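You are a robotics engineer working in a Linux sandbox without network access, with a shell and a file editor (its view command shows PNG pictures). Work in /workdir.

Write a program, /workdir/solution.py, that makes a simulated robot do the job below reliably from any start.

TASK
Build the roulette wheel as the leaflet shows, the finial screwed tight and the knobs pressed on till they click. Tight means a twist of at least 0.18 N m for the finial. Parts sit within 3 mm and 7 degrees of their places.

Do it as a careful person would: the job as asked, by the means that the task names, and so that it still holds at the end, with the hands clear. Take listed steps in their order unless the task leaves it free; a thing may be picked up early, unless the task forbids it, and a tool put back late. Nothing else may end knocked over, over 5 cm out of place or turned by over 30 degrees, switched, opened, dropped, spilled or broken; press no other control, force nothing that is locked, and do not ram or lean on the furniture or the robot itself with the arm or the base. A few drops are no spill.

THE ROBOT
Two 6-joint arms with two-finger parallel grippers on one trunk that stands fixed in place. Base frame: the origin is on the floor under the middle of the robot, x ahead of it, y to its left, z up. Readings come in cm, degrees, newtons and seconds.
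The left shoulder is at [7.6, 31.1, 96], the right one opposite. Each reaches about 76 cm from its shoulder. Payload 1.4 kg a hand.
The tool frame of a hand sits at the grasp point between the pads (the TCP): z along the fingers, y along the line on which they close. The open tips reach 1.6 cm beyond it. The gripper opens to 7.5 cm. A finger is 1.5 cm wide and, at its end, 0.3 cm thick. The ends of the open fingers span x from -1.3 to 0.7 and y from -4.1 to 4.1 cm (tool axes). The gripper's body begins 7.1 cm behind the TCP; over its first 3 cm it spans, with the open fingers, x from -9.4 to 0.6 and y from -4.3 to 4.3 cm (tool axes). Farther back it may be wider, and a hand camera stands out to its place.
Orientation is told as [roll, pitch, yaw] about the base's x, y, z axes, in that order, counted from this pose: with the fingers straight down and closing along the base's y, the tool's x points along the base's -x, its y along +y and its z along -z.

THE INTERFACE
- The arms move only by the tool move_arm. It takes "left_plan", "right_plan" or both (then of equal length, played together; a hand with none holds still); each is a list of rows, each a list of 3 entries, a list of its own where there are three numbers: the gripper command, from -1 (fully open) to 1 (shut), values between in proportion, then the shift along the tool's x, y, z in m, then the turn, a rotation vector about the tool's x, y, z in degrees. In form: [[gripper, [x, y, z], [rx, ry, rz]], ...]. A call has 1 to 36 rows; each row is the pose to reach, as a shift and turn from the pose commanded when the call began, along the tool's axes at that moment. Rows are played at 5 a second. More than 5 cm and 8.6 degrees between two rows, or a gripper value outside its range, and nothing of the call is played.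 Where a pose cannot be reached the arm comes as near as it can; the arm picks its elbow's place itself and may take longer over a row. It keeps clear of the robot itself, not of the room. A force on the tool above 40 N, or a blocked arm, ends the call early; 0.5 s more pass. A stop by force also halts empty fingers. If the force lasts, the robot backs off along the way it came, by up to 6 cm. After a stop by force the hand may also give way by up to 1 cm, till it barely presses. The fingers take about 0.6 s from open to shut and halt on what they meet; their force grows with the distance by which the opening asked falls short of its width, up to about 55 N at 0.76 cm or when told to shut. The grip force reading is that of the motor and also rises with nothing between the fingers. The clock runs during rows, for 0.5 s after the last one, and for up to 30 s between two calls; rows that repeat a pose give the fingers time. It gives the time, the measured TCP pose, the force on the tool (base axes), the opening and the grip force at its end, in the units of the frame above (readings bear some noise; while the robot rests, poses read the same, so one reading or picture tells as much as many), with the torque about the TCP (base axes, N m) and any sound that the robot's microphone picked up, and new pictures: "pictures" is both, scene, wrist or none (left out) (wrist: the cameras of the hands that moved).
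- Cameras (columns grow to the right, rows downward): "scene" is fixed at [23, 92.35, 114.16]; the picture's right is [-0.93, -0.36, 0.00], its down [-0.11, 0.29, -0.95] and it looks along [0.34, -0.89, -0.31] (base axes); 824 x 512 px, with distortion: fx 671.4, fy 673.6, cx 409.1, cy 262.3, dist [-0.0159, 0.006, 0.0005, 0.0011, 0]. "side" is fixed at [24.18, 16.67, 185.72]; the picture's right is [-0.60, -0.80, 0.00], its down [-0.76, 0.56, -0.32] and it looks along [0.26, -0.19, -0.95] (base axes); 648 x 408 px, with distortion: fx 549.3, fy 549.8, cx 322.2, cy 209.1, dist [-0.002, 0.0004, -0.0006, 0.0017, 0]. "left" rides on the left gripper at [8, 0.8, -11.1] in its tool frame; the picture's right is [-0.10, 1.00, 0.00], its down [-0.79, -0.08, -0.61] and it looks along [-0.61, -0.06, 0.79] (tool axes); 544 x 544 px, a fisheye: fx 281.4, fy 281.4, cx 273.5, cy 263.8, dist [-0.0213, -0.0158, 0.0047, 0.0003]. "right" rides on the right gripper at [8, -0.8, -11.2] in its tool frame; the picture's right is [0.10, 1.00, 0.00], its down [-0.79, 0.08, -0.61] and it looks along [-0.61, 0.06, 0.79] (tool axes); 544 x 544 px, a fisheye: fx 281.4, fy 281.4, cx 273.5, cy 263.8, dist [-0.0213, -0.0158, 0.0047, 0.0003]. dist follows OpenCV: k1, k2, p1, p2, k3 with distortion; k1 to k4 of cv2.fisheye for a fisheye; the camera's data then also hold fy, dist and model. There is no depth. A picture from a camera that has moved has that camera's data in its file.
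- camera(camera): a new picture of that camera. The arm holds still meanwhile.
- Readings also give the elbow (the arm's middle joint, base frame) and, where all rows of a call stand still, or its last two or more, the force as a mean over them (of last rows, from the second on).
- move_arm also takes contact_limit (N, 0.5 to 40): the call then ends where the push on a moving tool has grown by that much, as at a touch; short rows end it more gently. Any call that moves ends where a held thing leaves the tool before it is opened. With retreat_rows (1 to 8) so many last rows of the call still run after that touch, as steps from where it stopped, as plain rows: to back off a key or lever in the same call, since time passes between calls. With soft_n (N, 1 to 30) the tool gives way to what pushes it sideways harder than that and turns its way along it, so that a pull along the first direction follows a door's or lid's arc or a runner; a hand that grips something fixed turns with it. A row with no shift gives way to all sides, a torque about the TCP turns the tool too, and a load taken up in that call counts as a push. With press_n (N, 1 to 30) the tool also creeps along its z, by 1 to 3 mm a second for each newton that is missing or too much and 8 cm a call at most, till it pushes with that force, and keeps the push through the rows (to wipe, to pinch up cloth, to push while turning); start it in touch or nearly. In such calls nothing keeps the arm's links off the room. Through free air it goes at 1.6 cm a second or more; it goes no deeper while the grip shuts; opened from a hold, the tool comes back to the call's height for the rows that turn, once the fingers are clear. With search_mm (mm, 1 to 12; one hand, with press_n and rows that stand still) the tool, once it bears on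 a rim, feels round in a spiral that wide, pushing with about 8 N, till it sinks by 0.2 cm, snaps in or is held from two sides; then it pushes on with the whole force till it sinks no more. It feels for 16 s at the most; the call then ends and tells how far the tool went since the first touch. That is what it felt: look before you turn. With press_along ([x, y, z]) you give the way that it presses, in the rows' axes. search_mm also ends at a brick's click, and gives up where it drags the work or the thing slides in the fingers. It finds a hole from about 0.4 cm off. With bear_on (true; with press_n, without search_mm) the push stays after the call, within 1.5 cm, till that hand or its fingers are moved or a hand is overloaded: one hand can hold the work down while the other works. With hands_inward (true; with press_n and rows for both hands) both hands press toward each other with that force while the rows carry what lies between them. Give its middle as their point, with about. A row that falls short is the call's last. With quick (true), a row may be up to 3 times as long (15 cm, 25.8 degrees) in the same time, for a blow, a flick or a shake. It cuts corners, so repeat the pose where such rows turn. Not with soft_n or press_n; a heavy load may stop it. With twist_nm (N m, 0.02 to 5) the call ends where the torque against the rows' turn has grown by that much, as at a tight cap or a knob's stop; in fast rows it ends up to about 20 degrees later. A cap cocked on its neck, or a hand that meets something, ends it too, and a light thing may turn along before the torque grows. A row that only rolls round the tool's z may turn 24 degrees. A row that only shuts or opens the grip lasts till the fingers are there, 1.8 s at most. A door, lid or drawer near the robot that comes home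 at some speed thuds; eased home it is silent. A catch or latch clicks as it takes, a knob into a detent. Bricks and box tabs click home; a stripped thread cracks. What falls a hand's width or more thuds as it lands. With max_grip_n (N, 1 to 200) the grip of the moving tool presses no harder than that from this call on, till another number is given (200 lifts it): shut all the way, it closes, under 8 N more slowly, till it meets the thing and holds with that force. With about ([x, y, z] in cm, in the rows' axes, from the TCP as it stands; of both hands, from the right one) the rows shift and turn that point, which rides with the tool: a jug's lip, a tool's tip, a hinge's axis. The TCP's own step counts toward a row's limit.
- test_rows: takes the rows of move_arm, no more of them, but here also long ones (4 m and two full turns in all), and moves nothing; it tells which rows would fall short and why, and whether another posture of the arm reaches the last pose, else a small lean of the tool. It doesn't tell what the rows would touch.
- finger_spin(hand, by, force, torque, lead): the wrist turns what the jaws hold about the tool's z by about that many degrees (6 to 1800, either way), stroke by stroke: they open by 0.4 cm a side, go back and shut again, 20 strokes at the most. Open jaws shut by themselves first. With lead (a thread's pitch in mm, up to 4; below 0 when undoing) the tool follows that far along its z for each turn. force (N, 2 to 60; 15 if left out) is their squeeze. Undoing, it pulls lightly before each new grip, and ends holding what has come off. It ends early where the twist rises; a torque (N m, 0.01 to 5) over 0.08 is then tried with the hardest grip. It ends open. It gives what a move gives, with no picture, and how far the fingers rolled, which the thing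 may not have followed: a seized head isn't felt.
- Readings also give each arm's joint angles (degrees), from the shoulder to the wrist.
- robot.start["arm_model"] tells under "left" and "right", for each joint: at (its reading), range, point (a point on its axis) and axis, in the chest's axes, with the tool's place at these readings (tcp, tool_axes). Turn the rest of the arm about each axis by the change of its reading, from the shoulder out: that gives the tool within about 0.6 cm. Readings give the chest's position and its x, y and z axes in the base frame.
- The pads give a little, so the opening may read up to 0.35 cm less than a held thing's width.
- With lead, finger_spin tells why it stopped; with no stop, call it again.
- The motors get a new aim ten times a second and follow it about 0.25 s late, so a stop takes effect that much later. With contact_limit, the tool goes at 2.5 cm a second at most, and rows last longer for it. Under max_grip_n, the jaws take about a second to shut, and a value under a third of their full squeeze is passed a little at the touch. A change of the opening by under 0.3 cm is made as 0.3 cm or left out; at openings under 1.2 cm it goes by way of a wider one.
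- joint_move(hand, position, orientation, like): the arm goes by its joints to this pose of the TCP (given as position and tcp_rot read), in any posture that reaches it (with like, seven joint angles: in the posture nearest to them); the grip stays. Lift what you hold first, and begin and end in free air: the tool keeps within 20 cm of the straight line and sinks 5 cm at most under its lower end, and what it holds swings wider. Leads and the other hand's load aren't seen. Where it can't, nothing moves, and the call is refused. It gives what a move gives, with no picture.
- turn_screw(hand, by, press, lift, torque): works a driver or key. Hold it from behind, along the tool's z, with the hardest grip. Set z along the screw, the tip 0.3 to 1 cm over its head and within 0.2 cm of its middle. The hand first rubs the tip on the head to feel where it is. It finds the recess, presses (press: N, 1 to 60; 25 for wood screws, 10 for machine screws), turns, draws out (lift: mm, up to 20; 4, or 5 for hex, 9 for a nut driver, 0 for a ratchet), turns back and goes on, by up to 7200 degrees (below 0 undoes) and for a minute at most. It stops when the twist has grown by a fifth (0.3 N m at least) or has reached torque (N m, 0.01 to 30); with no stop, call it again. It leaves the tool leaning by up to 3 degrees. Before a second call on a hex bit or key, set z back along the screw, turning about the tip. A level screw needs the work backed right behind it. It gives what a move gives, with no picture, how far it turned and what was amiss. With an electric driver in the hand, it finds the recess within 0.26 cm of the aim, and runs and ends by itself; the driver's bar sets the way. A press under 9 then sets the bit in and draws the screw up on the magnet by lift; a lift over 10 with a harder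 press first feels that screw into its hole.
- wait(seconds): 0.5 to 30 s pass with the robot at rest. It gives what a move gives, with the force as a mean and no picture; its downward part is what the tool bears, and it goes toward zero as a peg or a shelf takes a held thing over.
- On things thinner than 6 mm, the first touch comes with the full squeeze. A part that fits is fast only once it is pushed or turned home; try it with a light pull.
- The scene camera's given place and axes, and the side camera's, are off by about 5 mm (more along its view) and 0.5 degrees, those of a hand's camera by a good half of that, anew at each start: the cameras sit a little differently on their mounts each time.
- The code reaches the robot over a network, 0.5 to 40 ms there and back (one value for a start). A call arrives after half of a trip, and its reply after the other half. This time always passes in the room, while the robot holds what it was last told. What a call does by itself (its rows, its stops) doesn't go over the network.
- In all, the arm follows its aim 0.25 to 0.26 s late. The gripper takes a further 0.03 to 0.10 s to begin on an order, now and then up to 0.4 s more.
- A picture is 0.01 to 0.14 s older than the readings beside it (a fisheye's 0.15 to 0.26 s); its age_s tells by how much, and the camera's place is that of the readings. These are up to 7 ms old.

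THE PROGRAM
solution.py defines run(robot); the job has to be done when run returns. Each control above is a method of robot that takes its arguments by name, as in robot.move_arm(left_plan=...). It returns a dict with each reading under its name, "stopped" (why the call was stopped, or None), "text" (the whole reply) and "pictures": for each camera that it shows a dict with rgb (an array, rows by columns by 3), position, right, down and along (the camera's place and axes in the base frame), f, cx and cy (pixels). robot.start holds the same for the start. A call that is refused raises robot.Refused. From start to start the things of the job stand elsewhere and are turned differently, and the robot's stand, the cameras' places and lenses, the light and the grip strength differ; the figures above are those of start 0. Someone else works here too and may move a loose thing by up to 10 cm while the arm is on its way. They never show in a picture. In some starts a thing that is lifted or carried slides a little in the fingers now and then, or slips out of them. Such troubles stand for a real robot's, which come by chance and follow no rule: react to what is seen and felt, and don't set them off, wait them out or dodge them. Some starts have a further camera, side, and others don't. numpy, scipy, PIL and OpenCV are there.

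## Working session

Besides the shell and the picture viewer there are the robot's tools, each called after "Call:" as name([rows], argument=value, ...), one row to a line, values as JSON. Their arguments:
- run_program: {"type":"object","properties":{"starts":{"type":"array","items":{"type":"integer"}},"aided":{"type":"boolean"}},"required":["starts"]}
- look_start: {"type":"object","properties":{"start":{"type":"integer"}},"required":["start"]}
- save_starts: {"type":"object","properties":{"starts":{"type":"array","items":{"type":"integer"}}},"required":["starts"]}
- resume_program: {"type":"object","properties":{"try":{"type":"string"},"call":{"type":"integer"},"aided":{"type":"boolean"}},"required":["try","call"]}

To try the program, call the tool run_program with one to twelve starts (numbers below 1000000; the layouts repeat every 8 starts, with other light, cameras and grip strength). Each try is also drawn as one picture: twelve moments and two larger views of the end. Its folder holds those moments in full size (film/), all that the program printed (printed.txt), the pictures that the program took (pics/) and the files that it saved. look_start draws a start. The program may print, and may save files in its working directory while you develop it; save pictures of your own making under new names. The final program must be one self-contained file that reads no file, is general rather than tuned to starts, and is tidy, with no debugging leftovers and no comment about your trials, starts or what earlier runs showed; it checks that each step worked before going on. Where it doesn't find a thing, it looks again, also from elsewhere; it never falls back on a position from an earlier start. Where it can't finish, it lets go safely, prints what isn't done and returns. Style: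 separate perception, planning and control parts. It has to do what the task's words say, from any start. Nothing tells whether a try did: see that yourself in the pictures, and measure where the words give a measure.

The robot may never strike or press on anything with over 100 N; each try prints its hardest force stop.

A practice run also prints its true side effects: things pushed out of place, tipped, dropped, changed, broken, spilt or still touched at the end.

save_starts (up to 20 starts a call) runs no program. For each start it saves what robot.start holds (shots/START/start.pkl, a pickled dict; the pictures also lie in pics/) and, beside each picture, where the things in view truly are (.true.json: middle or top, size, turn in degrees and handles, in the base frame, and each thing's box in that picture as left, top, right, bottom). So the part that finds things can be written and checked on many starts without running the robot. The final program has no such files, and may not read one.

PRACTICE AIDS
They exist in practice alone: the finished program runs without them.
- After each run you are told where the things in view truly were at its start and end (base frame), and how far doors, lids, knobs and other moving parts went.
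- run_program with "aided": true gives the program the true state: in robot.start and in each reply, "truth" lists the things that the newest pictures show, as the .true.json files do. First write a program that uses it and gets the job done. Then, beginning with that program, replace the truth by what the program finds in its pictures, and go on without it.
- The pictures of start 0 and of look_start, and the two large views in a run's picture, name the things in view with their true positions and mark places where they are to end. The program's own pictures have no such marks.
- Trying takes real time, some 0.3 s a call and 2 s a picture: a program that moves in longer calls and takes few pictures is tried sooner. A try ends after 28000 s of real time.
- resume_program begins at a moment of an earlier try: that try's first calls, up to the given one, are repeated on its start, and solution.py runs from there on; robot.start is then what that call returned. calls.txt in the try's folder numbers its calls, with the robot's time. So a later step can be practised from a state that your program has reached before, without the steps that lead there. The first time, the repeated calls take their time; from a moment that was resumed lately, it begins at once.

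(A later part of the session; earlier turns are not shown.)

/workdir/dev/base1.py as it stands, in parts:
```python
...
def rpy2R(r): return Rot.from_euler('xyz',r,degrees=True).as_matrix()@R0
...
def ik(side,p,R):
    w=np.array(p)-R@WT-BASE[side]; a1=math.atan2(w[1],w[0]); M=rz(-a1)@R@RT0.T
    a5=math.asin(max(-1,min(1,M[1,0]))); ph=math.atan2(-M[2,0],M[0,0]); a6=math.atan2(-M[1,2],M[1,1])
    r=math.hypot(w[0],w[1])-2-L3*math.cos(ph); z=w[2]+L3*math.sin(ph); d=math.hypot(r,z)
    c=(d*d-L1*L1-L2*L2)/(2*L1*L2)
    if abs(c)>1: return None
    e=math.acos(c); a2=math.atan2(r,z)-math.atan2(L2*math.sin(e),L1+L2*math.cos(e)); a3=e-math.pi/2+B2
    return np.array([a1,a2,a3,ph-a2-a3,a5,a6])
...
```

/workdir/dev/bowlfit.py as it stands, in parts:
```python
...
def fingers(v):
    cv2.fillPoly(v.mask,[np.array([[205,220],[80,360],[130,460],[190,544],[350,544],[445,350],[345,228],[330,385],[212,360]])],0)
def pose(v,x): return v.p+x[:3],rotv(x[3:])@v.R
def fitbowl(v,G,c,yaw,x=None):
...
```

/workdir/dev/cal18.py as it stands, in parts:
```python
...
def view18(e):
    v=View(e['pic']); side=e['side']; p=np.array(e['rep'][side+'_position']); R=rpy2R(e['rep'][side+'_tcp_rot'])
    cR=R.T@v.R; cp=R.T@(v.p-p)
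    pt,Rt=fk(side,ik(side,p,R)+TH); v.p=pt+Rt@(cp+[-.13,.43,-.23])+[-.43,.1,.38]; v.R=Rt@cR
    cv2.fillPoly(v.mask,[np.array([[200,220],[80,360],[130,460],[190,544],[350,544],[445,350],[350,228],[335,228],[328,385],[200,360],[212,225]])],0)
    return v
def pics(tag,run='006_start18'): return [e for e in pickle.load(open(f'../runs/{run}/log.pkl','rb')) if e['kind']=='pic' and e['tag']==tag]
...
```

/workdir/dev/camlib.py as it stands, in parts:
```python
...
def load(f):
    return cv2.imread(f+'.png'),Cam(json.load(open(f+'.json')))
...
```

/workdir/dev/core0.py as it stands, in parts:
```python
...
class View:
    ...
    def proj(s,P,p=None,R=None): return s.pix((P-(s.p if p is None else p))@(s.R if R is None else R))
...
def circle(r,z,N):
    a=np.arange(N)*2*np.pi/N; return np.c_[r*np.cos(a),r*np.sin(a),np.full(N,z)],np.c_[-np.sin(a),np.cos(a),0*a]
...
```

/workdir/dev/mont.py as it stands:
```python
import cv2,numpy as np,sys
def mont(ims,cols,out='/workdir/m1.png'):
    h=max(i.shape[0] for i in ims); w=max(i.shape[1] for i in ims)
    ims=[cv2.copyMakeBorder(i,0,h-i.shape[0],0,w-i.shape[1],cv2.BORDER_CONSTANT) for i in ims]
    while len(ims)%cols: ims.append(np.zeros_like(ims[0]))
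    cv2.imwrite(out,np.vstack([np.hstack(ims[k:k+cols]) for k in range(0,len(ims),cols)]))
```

```bash
cd /workdir/dev; cat > bl.py <<'E'
from bowlfit import *
G,_=pickle.load(open('bowl18.pkl','rb'))
for run in ('009_start19','009_start20'):
    L=[e for e in pickle.load(open(f'../runs/{run}/log.pkl','rb')) if e['kind']=='pic']
    t=[t for t in L[0]['truth'] if 'bowl' in t['name']][0]; print(run,t, 'same pic',np.abs(L[0]['pic']['rgb'].astype(int)-L[1]['pic']['rgb']).mean())
    c=np.array([*t['centre'][:2],74]); yaw=t['yaw']*D
    x=None; out=[]
    for e in L:
        v=View(e['pic']); fingers(v)
        x,i=fitbowl(v,G,c,yaw,None); x,i=fitbowl(v,G,c,yaw,x)
        p,R=pose(v,x); pm=np.array(e['rep']['right_position']); Rm=rpy2R(e['rep']['right_tcp_rot'])
        Rt=R@v.R.T@Rm; pt=p+R@v.R.T@(pm-v.p)
        out.append((e['tag'],ik('right',e['p'],e['R'])/D,ik('right',pm,Rm)/D,ik('right',pt,Rt)/D,pt,pm))
    for j in range(6):
        o=[x for x in out if x[0]=='b%d'%j]
        print('j',j+1); print(' cmd ',np.array([x[1][j]-o[0][1][j] for x in o])); print(' read',np.array([x[2][j]-o[0][2][j] for x in o])); print(' t-r ',np.array([x[3][j]-x[2][j] for x in o]))
    d=np.array([x[4]-x[5] for x in out]); print(d.std(0))
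E
python bl.py
```

```text
009_start19 {'name': 'roulette bowl', 'centre': [32.9, -30.8, 76.8], 'size': [30.3, 30.3, 5.7], 'yaw': -89.0, 'tilt': 0, 'foot_top_z': [74.0, 79.7]} same pic 0.7913783160322952
j 1
 cmd  [ 0.    0.    0.6   1.2   1.8   1.45  1.1   0.75  0.4   0.05 -0.3   0.05  0.4   0.75  1.1   1.45]
 read [ 0.    0.    0.16  0.72  1.21  1.16  0.96  0.79  0.44  0.19 -0.36 -0.29 -0.11 -0.01  0.53  0.8 ]
 t-r  [-0.17 -0.17 -0.42 -0.43 -0.4  -0.32 -0.21 -0.16 -0.14 -0.19 -0.22 -0.28 -0.44 -0.5  -0.47 -0.46]
j 2
 cmd  [ 0.    0.6   1.2   0.85  0.5   0.15 -0.2  -0.55 -0.9  -0.55 -0.2   0.15  0.5   0.85]
 read [0.   0.58 1.14 1.09 1.06 1.08 0.92 0.3  0.07 0.07 0.13 0.13 0.3  0.61]
 t-r  [-4.21 -4.25 -4.24 -4.33 -4.3  -4.31 -4.32 -4.25 -4.13 -4.17 -4.19 -4.34 -4.15 -4.34]
j 3
 cmd  [ 0.    0.6   1.2   0.85  0.5   0.15 -0.2  -0.55 -0.9  -0.55 -0.2   0.15  0.5   0.85]
 read [ 0.    0.68  1.5   1.37  1.13  0.45  0.1   0.03 -0.37 -0.34 -0.3  -0.17  0.84  0.89]
 t-r  [5.21 5.17 5.16 5.21 5.23 5.3  5.35 5.38 5.32 5.31 5.31 5.19 5.35 5.36]
j 4
 cmd  [ 0.    0.9   1.8   1.28  0.75  0.23 -0.3  -0.82 -1.35 -0.82 -0.3   0.23  0.75  1.28]
 read [ 0.    0.74  1.69  1.69  1.55  0.86  0.08 -0.27 -1.17 -1.07 -0.59 -0.03  0.39  0.57]
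 t-r  [-4.16 -4.19 -4.13 -4.06 -4.17 -4.05 -4.15 -4.12 -4.2  -4.19 -4.18 -4.09 -4.18 -4.1 ]
j 5
 cmd  [ 0.    0.9   1.8   1.27  0.75  0.22 -0.3  -0.83 -1.35 -0.83 -0.3   0.22  0.75  1.27]
 read [ 0.   0.8  1.6  1.6  1.1  0.6  0.2 -0.3 -0.7 -0.7 -0.4  0.   0.9  1.3]
 t-r  [0.86 0.8  0.86 0.9  0.97 0.93 0.99 0.91 0.97 0.91 0.9  0.93 0.81 0.83]
j 6
 cmd  [ 0.    0.9   1.8   1.28  0.75  0.23 -0.3  -0.82 -1.35 -0.82 -0.3   0.23  0.75  1.28]
 read [ 0.    0.85  1.87  1.87  1.56  0.85  0.68  0.02 -0.62 -0.57 -0.28  0.12  0.78  1.01]
 t-r  [-1.91 -1.84 -1.88 -1.85 -1.76 -1.79 -1.8  -1.79 -1.89 -1.87 -1.9  -1.89 -1.89 -1.92]
[0.02 0.05 0.02]
009_start20 {'name': 'roulette bowl', 'centre': [45.7, 2.4, 76.8], 'size': [30.3, 30.3, 5.7], 'yaw': -46.0, 'tilt': 0, 'foot_top_z': [74.0, 79.7]} same pic 1.8155749891868511
j 1
 cmd  [ 0.    0.    0.6   1.2   1.8   1.45  1.1   0.75  0.4   0.05 -0.3   0.05  0.4   0.75  1.1   1.45]
 read [ 0.    0.    0.41  1.    1.59  1.44  1.28  0.98  0.6   0.28 -0.12  0.05  0.2   0.41  0.93  1.14]
 t-r  [-1.05 -1.04 -1.11 -1.06 -1.11 -0.92 -0.81 -0.79 -0.8  -0.79 -0.75 -0.95 -1.06 -1.06 -1.09 -1.07]
j 2
 cmd  [ 0.    0.6   1.2   0.85  0.5   0.15 -0.2  -0.55 -0.9  -0.55 -0.2   0.15  0.5   0.85]
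 read [0.   0.06 0.62 0.87 0.81 0.85 0.77 0.78 0.76 0.62 0.69 0.8  0.75 0.78]
 t-r  [-0.26 -0.22 -0.28 -0.34 -0.24 -0.28 -0.26 -0.31 -0.21 -0.21 -0.28 -0.18 -0.23 -0.27]
j 3
 cmd  [ 0.    0.6   1.2   0.85  0.5   0.15 -0.2  -0.55 -0.9  -0.55 -0.2   0.15  0.5   0.85]
 read [ 0.    0.93  1.58  1.56  0.94  0.84  0.42 -0.46 -0.48 -0.03  0.08  0.24  0.88  1.22]
 t-r  [1.13 1.03 1.73 1.32 1.24 1.28 0.86 1.04 1.12 1.16 1.06 1.14 1.21 1.21]
j 4
 cmd  [ 0.    0.9   1.8   1.27  0.75  0.22 -0.3  -0.83 -1.35 -0.83 -0.3   0.22  0.75  1.27]
 read [ 0.    0.12  1.25  1.3   0.75  0.51  0.05 -0.57 -1.19 -0.66 -0.35  0.06  0.15  0.97]
 t-r  [-2.18 -2.21 -2.29 -2.32 -1.86 -2.12 -2.17 -2.39 -2.48 -2.33 -2.8  -2.51 -2.29 -2.23]
j 5
 cmd  [ 0.    0.9   1.8   1.27  0.75  0.22 -0.3  -0.83 -1.35 -0.83 -0.3   0.22  0.75  1.27]
 read [ 0.    0.53  1.21  1.22  1.02  0.81 -0.02 -0.71 -1.02 -0.93 -0.69 -0.29  0.23  0.92]
 t-r  [1.02 1.12 0.99 1.42 1.08 1.16 1.59 1.14 1.62 1.17 0.99 1.08 1.13 1.37]
j 6
 cmd  [ 0.    0.9   1.8   1.28  0.75  0.23 -0.3  -0.82 -1.35 -0.82 -0.3   0.23  0.75  1.28]
 read [ 0.    0.99  2.04  1.75  1.52  0.73  0.4  -0.36 -0.57 -0.61 -0.14  0.4   0.61  1.55]
 t-r  [ 0.58  0.61  0.74  0.64 -0.47  0.84  0.73  0.82  0.54  0.61  0.72  0.72 -0.31  0.7 ]
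[0.06 0.08 0.02]
```

```bash
cd /workdir/dev; cat > v1.py <<'E'
from cal18 import *
S=[view18(e) for e in pics('small')]; C=[view18(e) for e in pics('cross')]; Ro=[view18(e) for e in pics('rotor')]; T=[view18(e) for e in pics('tray')]; B=[view18(e) for e in pics('bowl')]
mont([v.rgb[:,:,::-1] for v in (S[1],S[4],C[2],Ro[4],T[2],B[3])],3)
E
python v1.py
```

```text
(no output)
```

View /workdir/m1.png

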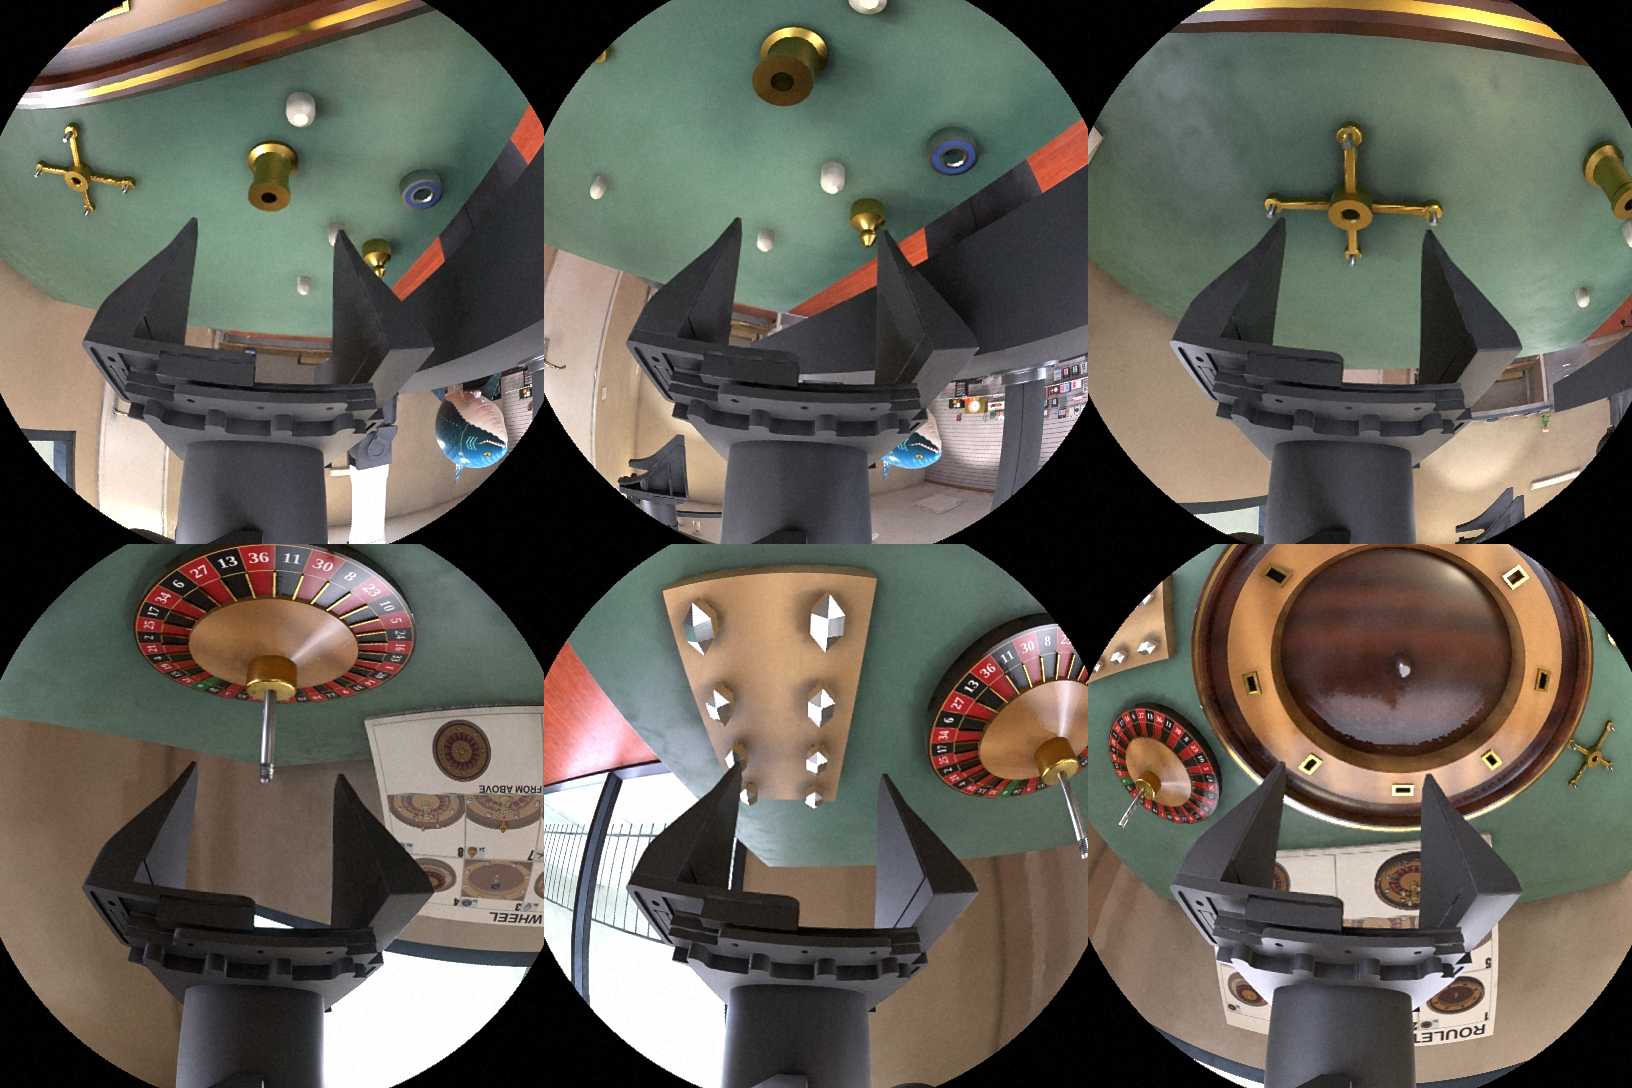

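```bash
cd /workdir/dev; cat > v1.py <<'E'
from cal18 import *
S=[view18(e) for e in pics('small')]; C=[view18(e) for e in pics('cross')]; Ro=[view18(e) for e in pics('rotor')]; T=[view18(e) for e in pics('tray')]; B=[view18(e) for e in pics('bowl')]
def crop(v,u,w,h,s=400):
    im=(255*(v.rgb[:,:,::-1]/255.)**0.7).astype(np.uint8); im=cv2.getRectSubPix(im,(h,h),(u,w)); return cv2.resize(im,(s,s),interpolation=cv2.INTER_CUBIC)
def at(v,P,r):
    u=v.proj(np.array(P,float)); h=int(2*r*281/np.linalg.norm(v.p-P)); return crop(v,u[0],u[1],h)
ims=[crop(S[4],246,65,100),crop(S[4],410,152,70),crop(S[4],323,222,64),crop(S[1],300,108,50),crop(C[2],262,190,160),crop(T[2],283,78,80),crop(T[2],156,80,80),crop(Ro[4],268,175,140)]
ims+=[at(C[k],[43.6,-6.9,74.5],5.5) for k in(0,3)]+[at(B[k],[34.1,-30.6,77],2.5) for k in(20,30)]
mont(ims,4)
E
python v1.py
```

```text
(no output)
```

View /workdir/m1.png

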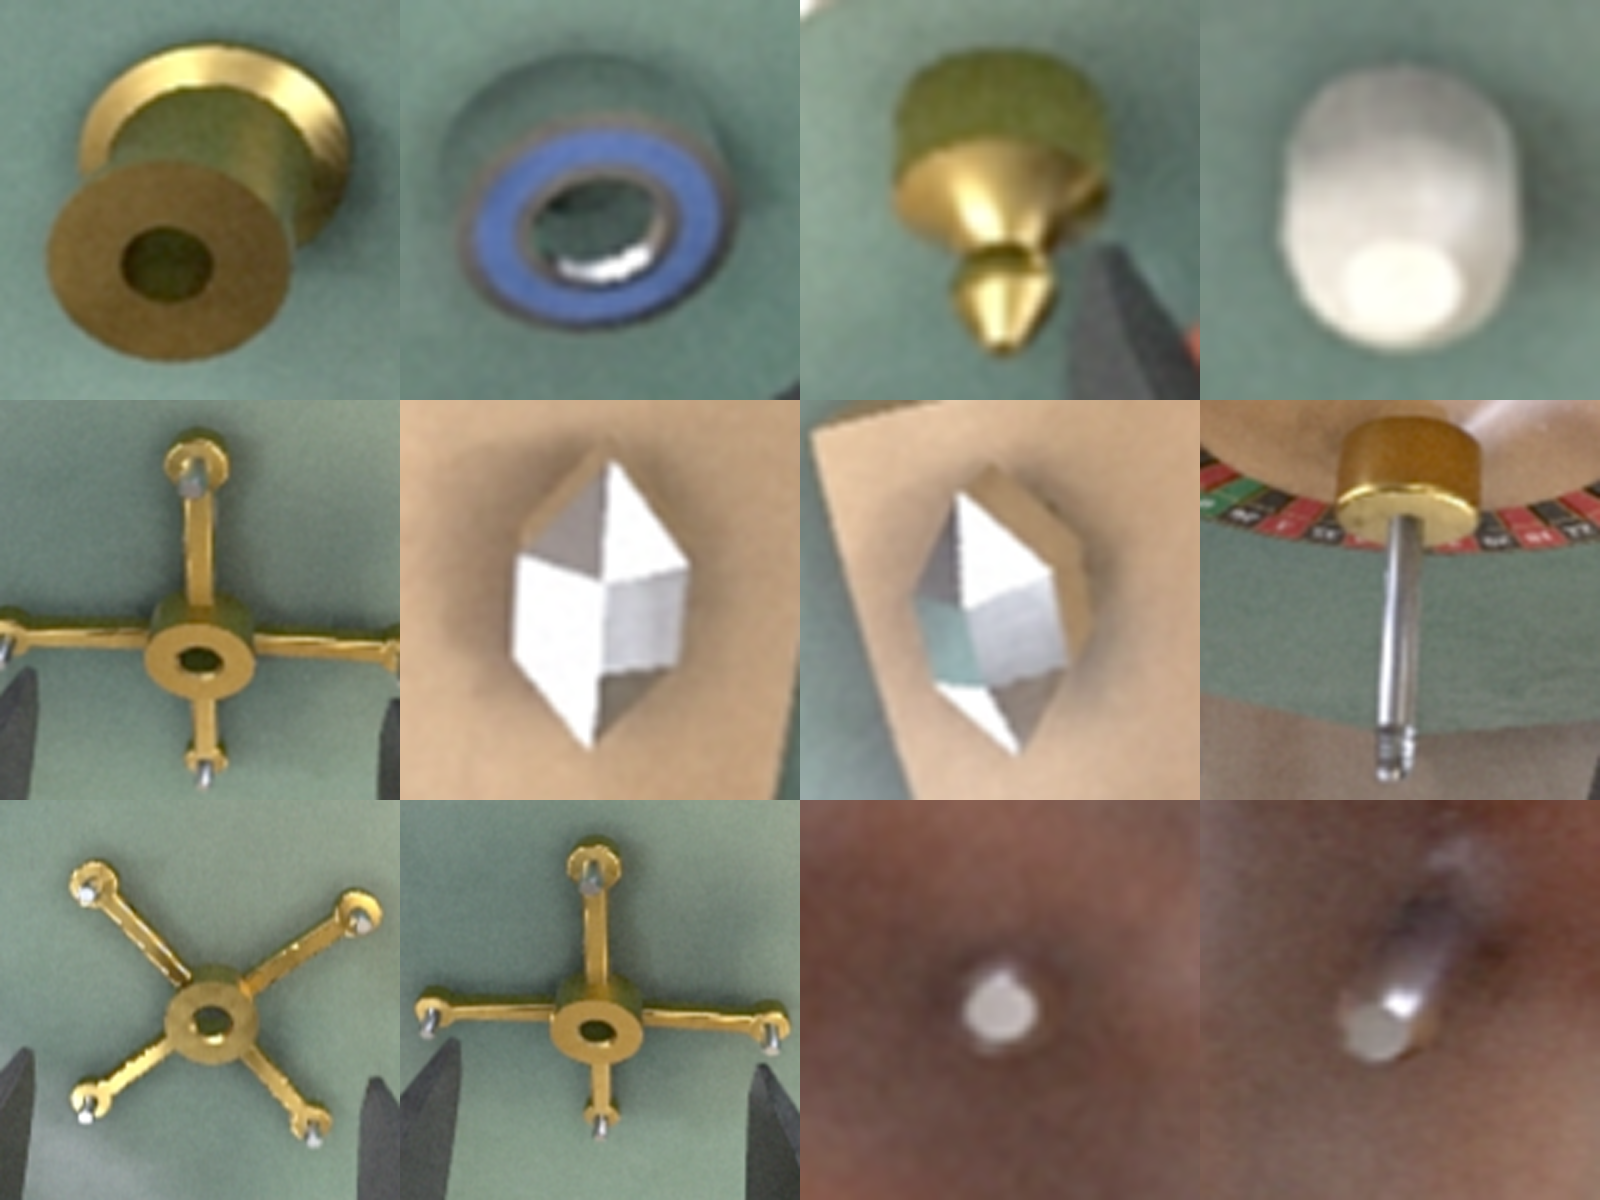

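```bash
mkdir -p /workdir/src; cd /workdir/src
cat > 00_head.py <<'E'
"""Builds the roulette wheel with two arms, guided by the hand cameras.

Lengths are in cm and angles in radians; a pose is a 4 x 4 matrix in the base frame.
The file has five parts: geometry, models, perception, planning and control.
"""
import itertools
import math
from dataclasses import dataclass, field
from functools import cached_property, lru_cache

import cv2
import numpy as np
from scipy.spatial import ConvexHull
from scipy.spatial.transform import Rotation

DEG = math.pi / 180
SIDES = ("left", "right")
UP = np.array([0.0, 0.0, 1.0])


class Trouble(Exception):
    """A step cannot be done as things stand."""
E
cat > 10_geometry.py <<'E'
# ======================================================================================
# Geometry
# ======================================================================================

def rot_x(angle):
    c, s = math.cos(angle), math.sin(angle)
    return np.array([[1, 0, 0], [0, c, -s], [0, s, c]])


def rot_y(angle):
    c, s = math.cos(angle), math.sin(angle)
    return np.array([[c, 0, s], [0, 1, 0], [-s, 0, c]])


def rot_z(angle):
    c, s = math.cos(angle), math.sin(angle)
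    return np.array([[c, -s, 0], [s, c, 0], [0, 0, 1]])


def rotation(vector):
    return cv2.Rodrigues(np.asarray(vector, float))[0]


def rotation_vector(matrix):
    cosine = (np.trace(matrix) - 1) / 2
    if cosine < -0.9:
        return Rotation.from_matrix(matrix).as_rotvec()
    axis = np.array([matrix[2, 1] - matrix[1, 2], matrix[0, 2] - matrix[2, 0], matrix[1, 0] - matrix[0, 1]]) / 2
    sine = math.sqrt(axis @ axis)
    return axis * (math.atan2(sine, cosine) / sine) if sine > 1e-12 else axis


def frame(place=(0, 0, 0), axes=None):
    pose = np.eye(4)
    pose[:3, 3] = place
    if axes is not None:
        pose[:3, :3] = axes
    return pose


def upright(place, yaw=0.0):
    return frame(place, rot_z(yaw))


def inverse(pose):
    return frame(-pose[:3, 3] @ pose[:3, :3], pose[:3, :3].T)


def carry(pose, points):
    """Takes points from the pose's own axes to the outer ones."""
    return np.asarray(points) @ pose[:3, :3].T + pose[:3, 3]


def localise(pose, points):
    """Takes points from the outer axes to the pose's own."""
    return (np.asarray(points) - pose[:3, 3]) @ pose[:3, :3]


def nudged(pose, step):
    """Shifts a pose by step[:3] and turns it about its origin by step[3:], in the outer axes."""
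    return frame(pose[:3, 3] + step[:3], rotation(step[3:]) @ pose[:3, :3])


def step_between(start, end):
    return np.concatenate([end[:3, 3] - start[:3, 3], rotation_vector(end[:3, :3] @ start[:3, :3].T)])


def shifted(pose, shift):
    return frame(pose[:3, 3] + shift, pose[:3, :3])


def raised(pose, height):
    return shifted(pose, height * UP)


def swung(pose, centre, angle):
    """Turns a pose about the vertical through a point."""
    return upright(centre, angle) @ shifted(pose, -np.asarray(centre))


def yaw_of(pose):
    return math.atan2(pose[1, 0] - pose[0, 1], pose[0, 0] + pose[1, 1])


def tilt_of(pose):
    return math.acos(min(1.0, max(-1.0, pose[2, 2])))


def wrapped(angle, period=2 * math.pi):
    return (angle + period / 2) % period - period / 2


def heading(vector):
    return math.atan2(vector[1], vector[0])


def direction(angle):
    return np.array([math.cos(angle), math.sin(angle), 0.0])


def length(vector):
    return float(np.linalg.norm(vector))


def unit(vectors):
    return vectors / (np.linalg.norm(vectors, axis=-1, keepdims=True) + 1e-12)


def apart(first, second):
    """The level distance between two poses."""
    return length(first[:2, 3] - second[:2, 3])


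def spread(shift, height, tilt, yaw):
    """The covariance of a pose that is known to within these amounts."""
    return np.diag(np.square([shift, shift, height, tilt, tilt, yaw]))


def spread_in(axes, deviations):
    """The covariance of a pose from its six deviations along and about the given axes."""
    both = np.kron(np.eye(2), axes)
    return both @ np.diag(np.square(deviations)) @ both.T


# ---- solids --------------------------------------------------------------------------
# A solid tells how far points are from it and which lines of sight it cuts, and it gives
# the edges seen from an eye as rows of (point, tangent, colour step across the edge).

ANY_STEP = (0, 0, 0)


def edge_rows(points, tangents, step=ANY_STEP):
    rows = np.empty((len(points), 9))
    rows[:, :3], rows[:, 3:6], rows[:, 6:] = points, tangents, step
    return rows


def line_edge(start, end, spacing, step=ANY_STEP):
    start, end = np.asarray(start, float), np.asarray(end, float)
    count = max(1, round(length(end - start) / spacing) - 1)
    along = np.arange(1, count + 1)[:, None] / (count + 1)
    return edge_rows(start + along * (end - start), unit(end - start), step)


def ring_edge(radius, height, spacing, step=ANY_STEP):
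    angles = np.linspace(0, 2 * math.pi, int(np.clip(2 * math.pi * radius / spacing, 8, 140)), endpoint=False)
    c, s = np.cos(angles), np.sin(angles)
    return edge_rows(np.c_[radius * c, radius * s, height + 0 * c], np.c_[-s, c, 0 * c], step)


class Lathe:
    """A solid of revolution. Its outline of (radius, height) runs outward along the bottom."""

    def __init__(self, outline, rings=(), flanks=()):
        self.outline = np.array(outline, float)
        self.rings, self.flanks = rings, flanks
        self.radius, self.top = self.outline.max(axis=0)
        self.bottom = self.outline[:, 1].min()
        self.cell = 0.02 if self.radius < 4 else 0.04

    @cached_property
    def grid(self):
        corners = np.round(((self.outline - (0, self.bottom - 1)) / self.cell) * 16).astype(np.int32)
        solid = np.zeros(corners.max(axis=0)[::-1] // 16 + round(1 / self.cell), np.uint8)
        cv2.fillPoly(solid, [corners], 1, shift=4)
        outside, inside = (cv2.distanceTransform(part, cv2.DIST_L2, 0) for part in (1 - solid, solid))
        return (outside - np.maximum(inside - 1, 0)) * self.cell

    def distance(self, points):
        rows, columns = self.grid.shape
        column = np.hypot(points[..., 0], points[..., 1]) / self.cell
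        row = (points[..., 2] - self.bottom + 1) / self.cell
        near_column, near_row = np.minimum(column, columns - 1), np.clip(row, 0, rows - 1)
        near = self.grid[(near_row + 0.5).astype(int), (near_column + 0.5).astype(int)]
        beyond = np.hypot(column - near_column, row - near_row) * self.cell
        return np.where(beyond > 0, np.maximum(np.hypot(near, beyond), beyond + 0.98), near)

    def cuts(self, points, eye, margin):
        rays = eye - points
        far = np.linalg.norm(rays, axis=1)
        rays /= far[:, None]
        half = (self.top - self.bottom) / 2
        offset = points - (0, 0, self.bottom + half)
        middle = -(offset * rays).sum(axis=1)
        chord = np.sqrt(np.maximum(middle ** 2 - (offset ** 2).sum(axis=1) + self.radius ** 2 + half ** 2 + 0.3, 0))
        travelled, far = np.maximum(middle - chord, 0.12), np.minimum(far, middle + chord)
        cut = np.zeros(len(points), bool)
        live = np.flatnonzero(travelled < far)
        for _ in range(40):
            if not len(live):
                break
            free = self.distance(points[live] + travelled[live, None] * rays[live]) - margin
            cut[live] = free < 0
            travelled[live] += np.maximum(free, 0.1)
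            live = live[(free >= 0) & (travelled[live] < far[live])]
        return cut

    def edges(self, eye, spacing):
        found = [ring_edge(*self.outline[index], spacing) for index in self.rings]
        for index in self.flanks:
            (low_r, low_z), (high_r, high_z) = self.outline[index:index + 2]
            cosine = (low_r + (high_r - low_r) * (eye[2] - low_z) / (high_z - low_z)) / (length(eye[:2]) + 1e-9)
            if abs(cosine) < 0.9:
                for side in (-1, 1):
                    out = direction(heading(eye) + side * math.acos(cosine))
                    found.append(line_edge(low_r * out + low_z * UP, high_r * out + high_z * UP, spacing))
        return found


class Convex:
    """The hull of some corners; lines are the pairs of corners that show as edges."""

    def __init__(self, corners, lines=()):
        self.corners, self.lines = np.array(corners, float), lines
        self.planes = np.unique(ConvexHull(self.corners).equations.round(6), axis=0)
        self.box = self.corners.min(axis=0), self.corners.max(axis=0)

    def distance(self, points):
        beyond = np.linalg.norm(points - np.clip(points, *self.box), axis=-1)
        faces = (points @ self.planes[:, :3].T + self.planes[:, 3]).max(axis=-1)
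        return np.where(faces > 0, np.maximum(faces, beyond), faces)

    def cuts(self, points, eye, margin):
        here = points @ self.planes[:, :3].T + self.planes[:, 3] - margin
        there = self.planes[:, :3] @ eye + self.planes[:, 3] - margin
        crossing = here / (here - there + 1e-12)
        enter = np.where(here > 0, np.where(there > 0, np.inf, crossing), 0).max(axis=1)
        leave = np.where((here <= 0) & (there > 0), crossing, 1).min(axis=1)
        return enter < leave

    def edges(self, eye, spacing):
        return [line_edge(self.corners[a], self.corners[b], spacing) for a, b in self.lines]


def box(xs, ys, zs, lines=()):
    return Convex(list(itertools.product(xs, ys, zs)), lines)


class Shape:
    """A thing made of placed solids; marks(eye, spacing) gives further edges on its surface."""

    def __init__(self, solids, marks=None):
        self.solids = [item if isinstance(item, tuple) else (item, np.eye(4)) for item in solids]
        self.marks = marks

    def distance(self, points):
        return np.min([solid.distance(localise(place, points)) for solid, place in self.solids], axis=0)

    def cuts(self, points, eye, margin):
        return np.any([solid.cuts(localise(place, points), localise(place, eye), margin)
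                       for solid, place in self.solids], axis=0)

    def edges(self, eye, spacing):
        """The edges that the shape itself does not hide from the eye."""
        found = list(self.marks(eye, spacing)) if self.marks else []
        for solid, place in self.solids:
            for rows in solid.edges(localise(place, eye), spacing):
                found.append(edge_rows(carry(place, rows[:, :3]), rows[:, 3:6] @ place[:3, :3].T, rows[:, 6:]))
        rows = np.vstack(found)
        return rows[~self.cuts(rows[:, :3], eye, -0.015)]
E
cat > 30_vision.py <<'E'
# ======================================================================================
# Perception
# ======================================================================================

class View:
    """A picture of a hand's fisheye camera; pose is where that camera is believed to be."""

    ORIENTATIONS = 8

    def __init__(self, picture, pose):
        self.rgb, self.pose = picture["rgb"], pose
        self.focal = np.array([picture["f"], picture.get("fy", picture["f"])])
        self.centre = np.array([picture["cx"], picture["cy"]])
        self.lens = np.array(picture["dist"], float)
        self.blockers = []

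    @property
    def eye(self):
        return self.pose[:3, 3]

    def _bend(self, angle):
        square = np.minimum(angle * angle, 2.5)
        return 1 + square * (self.lens[0] + square * (self.lens[1] + square * (self.lens[2] + square * self.lens[3])))

    def project(self, points):
        local = localise(self.pose, points)
        across = np.hypot(local[..., 0], local[..., 1]) + 1e-12
        angle = np.arctan2(across, local[..., 2])
        return local[..., :2] * (angle * self._bend(angle) / across)[..., None] * self.focal + self.centre

    def rays(self, pixels):
        offset = (np.asarray(pixels, float) - self.centre) / self.focal
        bent = np.linalg.norm(offset, axis=-1) + 1e-12
        angle = bent
        for _ in range(6):
            angle = bent / self._bend(angle)
        local = np.concatenate([offset * (np.sin(angle) / bent)[..., None], np.cos(angle)[..., None]], axis=-1)
        return local @ self.pose[:3, :3].T

    def on_level(self, pixels, height):
        rays = self.rays(pixels)
        return self.eye + rays * ((height - self.eye[2]) / np.minimum(rays[..., 2], -0.02))[..., None]

    def shows(self, points, blockers=()):
        """Which points lie in the picture, above the hand's body and behind no blocker."""
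        pixels = self.project(points)
        offset = pixels - self.centre
        seen = (np.linalg.norm(offset, axis=1) < 1.02 * self.focal[0]) & (offset[:, 1] < 0.3 * self.focal[1])
        seen &= (pixels > 4).all(axis=1) & (pixels[:, 0] < self.rgb.shape[1] - 5)
        for shape, pose, margin in itertools.chain(self.blockers, blockers):
            if seen.any():
                seen[seen] = ~shape.cuts(localise(pose, points[seen]), localise(pose, self.eye), margin)
        return seen

    @cached_property
    def tones(self):
        """Lightness, redness and yellowness, each relative to the brightness round about."""
        smooth = cv2.GaussianBlur(self.rgb.astype(np.float32), (0, 0), 0.6)
        mix = np.float32([[1 / 3, 1 / 3, 1 / 3], [1.5, -1.5, 0], [0.75, 0.75, -1.5]])
        return cv2.transform(smooth, mix), cv2.GaussianBlur(smooth.mean(axis=2), (0, 0), 3) + 12

    @cached_property
    def edge_maps(self):
        """For each orientation, how surely an edge with that normal passes by each pixel."""
        tones, level = self.tones
        across, down = (cv2.Sobel(tones, cv2.CV_32F, *order, scale=1 / 8) / level[..., None]
                        for order in ((1, 0), (0, 1)))
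        uneven, skew = (across ** 2 - down ** 2).sum(axis=2), 2 * (across * down).sum(axis=2)
        uneven, skew = (cv2.GaussianBlur(part, (0, 0), 0.7) for part in (uneven, skew))
        size = np.hypot(uneven, skew) + 1e-9
        strength = size / (size + 0.05 ** 2)
        strength *= np.sqrt(size / cv2.dilate(size, np.ones((5, 5), np.uint8)))
        angles = np.arange(self.ORIENTATIONS) * 2 * math.pi / self.ORIENTATIONS
        return np.float32([strength * np.maximum((uneven * math.cos(a) + skew * math.sin(a)) / size, 0) ** 3
                           for a in angles])

    def crossings(self, pixels, normals, steps, reach):
        """The offsets and strengths of the four strongest edges along each normal."""
        pace = 0.5 if reach < 6 else 1.0
        offsets = np.arange(-reach - 1, reach + 1.01, pace)
        line = pixels[:, None] + normals[:, None] * offsets[:, None]
        sideways = 1.2 * normals[:, None, ::-1] * (-1, 1)
        tones, level = self.tones
        profile = sum(sample(tones, line + k * sideways) for k in (-1, 0, 1)) / 3
        slope = (profile[:, 2:] - profile[:, :-2]) / (2 * pace)
        strength = np.linalg.norm(slope, axis=2) * ((slope * steps[:, None]).sum(axis=2) >= 0)
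        before, peak, after = strength[:, :-2], strength[:, 1:-1], strength[:, 2:]
        places = offsets[2:-2] + pace * 0.5 * (before - after) / np.minimum(before - 2 * peak + after, -1e-9)
        peak = peak * ((peak > before) & (peak >= after)) / sample(level, line[:, 2:-2])
        best = np.argsort(-peak, axis=1)[:, :4]
        return np.take_along_axis(places, best, 1), np.take_along_axis(peak, best, 1)


def sample(image, pixels, blend=cv2.INTER_CUBIC):
    pixels = pixels.astype(np.float32)
    return cv2.remap(image, pixels[..., 0], pixels[..., 1], blend, borderMode=cv2.BORDER_REPLICATE)


class Outline:
    """The edges of a shape at a pose as they would show in a view."""

    def __init__(self, view, shape, pose, blockers=()):
        spacing = 3.0 * length(view.eye - pose[:3, 3]) / view.focal[0]
        rows = shape.edges(localise(pose, view.eye), spacing)
        points = carry(pose, rows[:, :3])
        seen = view.shows(points, blockers)
        self.share = seen.mean()
        self.view, self.pose, self.rows, self.points = view, pose, rows[seen], points[seen]
        self.pixels = view.project(self.points)
        tangents = unit(view.project(self.points + 0.01 * self.rows[:, 3:6] @ pose[:3, :3].T) - self.pixels)
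        self.normals = tangents[:, ::-1] * (-1, 1)

    def __len__(self):
        return len(self.points)

    def slopes(self):
        """How each pixel moves with a nudge of the pose: an array of points x 2 x 6."""
        by_shift = np.stack([self.view.project(self.points + 1e-3 * axis) - self.pixels for axis in np.eye(3)], 2) * 1e3
        lever = (self.points - self.pose[:3, 3])[:, None]
        return np.concatenate([by_shift, np.cross(lever, by_shift)], axis=2)

    def best_shift(self, reach):
        """The shift in the picture at which the outline lies best on edges, and how well."""
        maps = self.view.edge_maps
        count, rows, columns = maps.shape
        kinds = np.round(np.arctan2(self.normals[:, 1], self.normals[:, 0]) / math.pi * count).astype(int) % count
        total = np.zeros((2 * reach + 1,) * 2, np.float32)
        for kind, (u, v) in zip(kinds, np.round(self.pixels).astype(int) - reach):
            patch = maps[kind, max(v, 0):v + len(total), max(u, 0):u + len(total)]
            top, left = max(-v, 0), max(-u, 0)
            total[top:top + patch.shape[0], left:left + patch.shape[1]] += patch
        total = cv2.GaussianBlur(total, (0, 0), 0.8) / len(self)
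        offsets = np.arange(-reach, reach + 1)
        total *= 1 - 0.1 * (offsets ** 2 + offsets[:, None] ** 2) / reach ** 2
        v, u = np.unravel_index(total.argmax(), total.shape)
        return np.array([u - reach, v - reach], float), float(total[v, u])


@dataclass
class Match:
    """A shape fitted to a picture. score is the share of its visible edges that were found."""
    pose: np.ndarray
    score: float = 0.0
    share: float = 0.0
    information: np.ndarray = field(default_factory=lambda: np.zeros((6, 6)))
    outline: Outline = None
    weights: np.ndarray = None
    errors: np.ndarray = None


def search(view, shape, pose, doubt, blockers=(), yaws=(0.0,)):
    """Slides and turns the outline over the picture, as far as the doubt allows."""
    best = Match(pose)
    for yaw in yaws:
        outline = Outline(view, shape, nudged(pose, [0, 0, 0, 0, 0, yaw]), blockers)
        if len(outline) < 8:
            continue
        slope = outline.slopes().mean(axis=0)[:, :3]
        blur = slope @ doubt[:3, :3] @ slope.T
        shift, score = outline.best_shift(int(np.clip(2.5 * math.sqrt(np.linalg.eigvalsh(blur)[1]), 3, 70)))
        if score > best.score:
            best = Match(shifted(outline.pose, doubt[:3, :3] @ slope.T @ np.linalg.solve(blur, shift)), score)
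    return best


def refine(view, shape, pose, doubt, blockers=(), expected=None, reaches=(5, 3, 2)):
    """Draws the outline onto the nearest edges; the doubt is about the expected pose."""
    expected = pose if expected is None else expected
    prior = np.linalg.inv(doubt)
    for reach in reaches:
        outline = Outline(view, shape, pose, blockers)
        if len(outline) < 8:
            return Match(pose)
        slopes = np.einsum("nk,nkj->nj", outline.normals, outline.slopes())
        offsets, strengths = view.crossings(outline.pixels, outline.normals, outline.rows[:, 6:], reach)
        trust = strengths ** 2.5 / (strengths ** 2 + 0.05 ** 2) / np.sqrt(strengths.max(axis=1, keepdims=True) + 1e-9)
        pull, step = prior @ step_between(pose, expected), np.zeros(6)
        for width in np.geomspace(0.5 * reach, max(0.6, 0.2 * reach), 8):
            errors = offsets - (slopes @ step)[:, None]
            weights = trust * np.exp(-0.5 * (errors / width) ** 2)
            weights /= weights.sum(axis=1, keepdims=True) + 0.15
            weighted = slopes.T * (0.6 / width ** 2)
            information = (weighted * weights.sum(axis=1)) @ slopes
            step = np.linalg.solve(information + prior, weighted @ (weights * offsets).sum(axis=1) + pull)
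        pose = nudged(pose, step)
    found = weights.sum(axis=1)
    errors = (weights * offsets).sum(axis=1) / (found + 1e-9)
    return Match(pose, float(found.mean() / 0.87), outline.share, information, outline, found, errors)


def locate(view, shape, expected, doubt, blockers=(), yaws=(0.0,)):
    rough = search(view, shape, expected, doubt, blockers, yaws)
    return refine(view, shape, rough.pose, doubt, blockers, expected) if rough.score else rough
E
cat > /workdir/dev/lib.py <<'E'
"""loads src modules into one namespace for dev scripts"""
import glob,os,pickle,sys,time
for _f in sorted(glob.glob('/workdir/src/*.py')): exec(compile(open(_f).read(),_f,'exec'),globals())
np.set_printoptions(precision=2,suppress=True,linewidth=200)
from mont import mont
def crop(view,P,r,size=400,matches=(),gamma=0.7):
    u=view.project(np.array(P,float)); h=2*r*281/length(view.eye-P); s=size/h
    M=np.array([[s,0,size/2-s*u[0]],[0,s,size/2-s*u[1]]])
    im=cv2.warpAffine((255*(view.rgb[:,:,::-1]/255.)**gamma).astype(np.uint8),M,(size,size),flags=cv2.INTER_CUBIC)
    for m in matches:
        if m.outline is None: continue
        px=view.project(carry(m.pose,m.outline.rows[:,:3])) @M[:,:2].T+M[:,2]
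        for p,w in zip(px,m.weights): cv2.circle(im,tuple(np.round(p*8).astype(int)),12,(0,0,255) if w>.4 else (255,0,0),-1,cv2.LINE_AA,3)
        cv2.putText(im,'%.2f'%m.score,(2,14),0,.5,(255,255,255))
    return im
E
```

```text
(no output)
```

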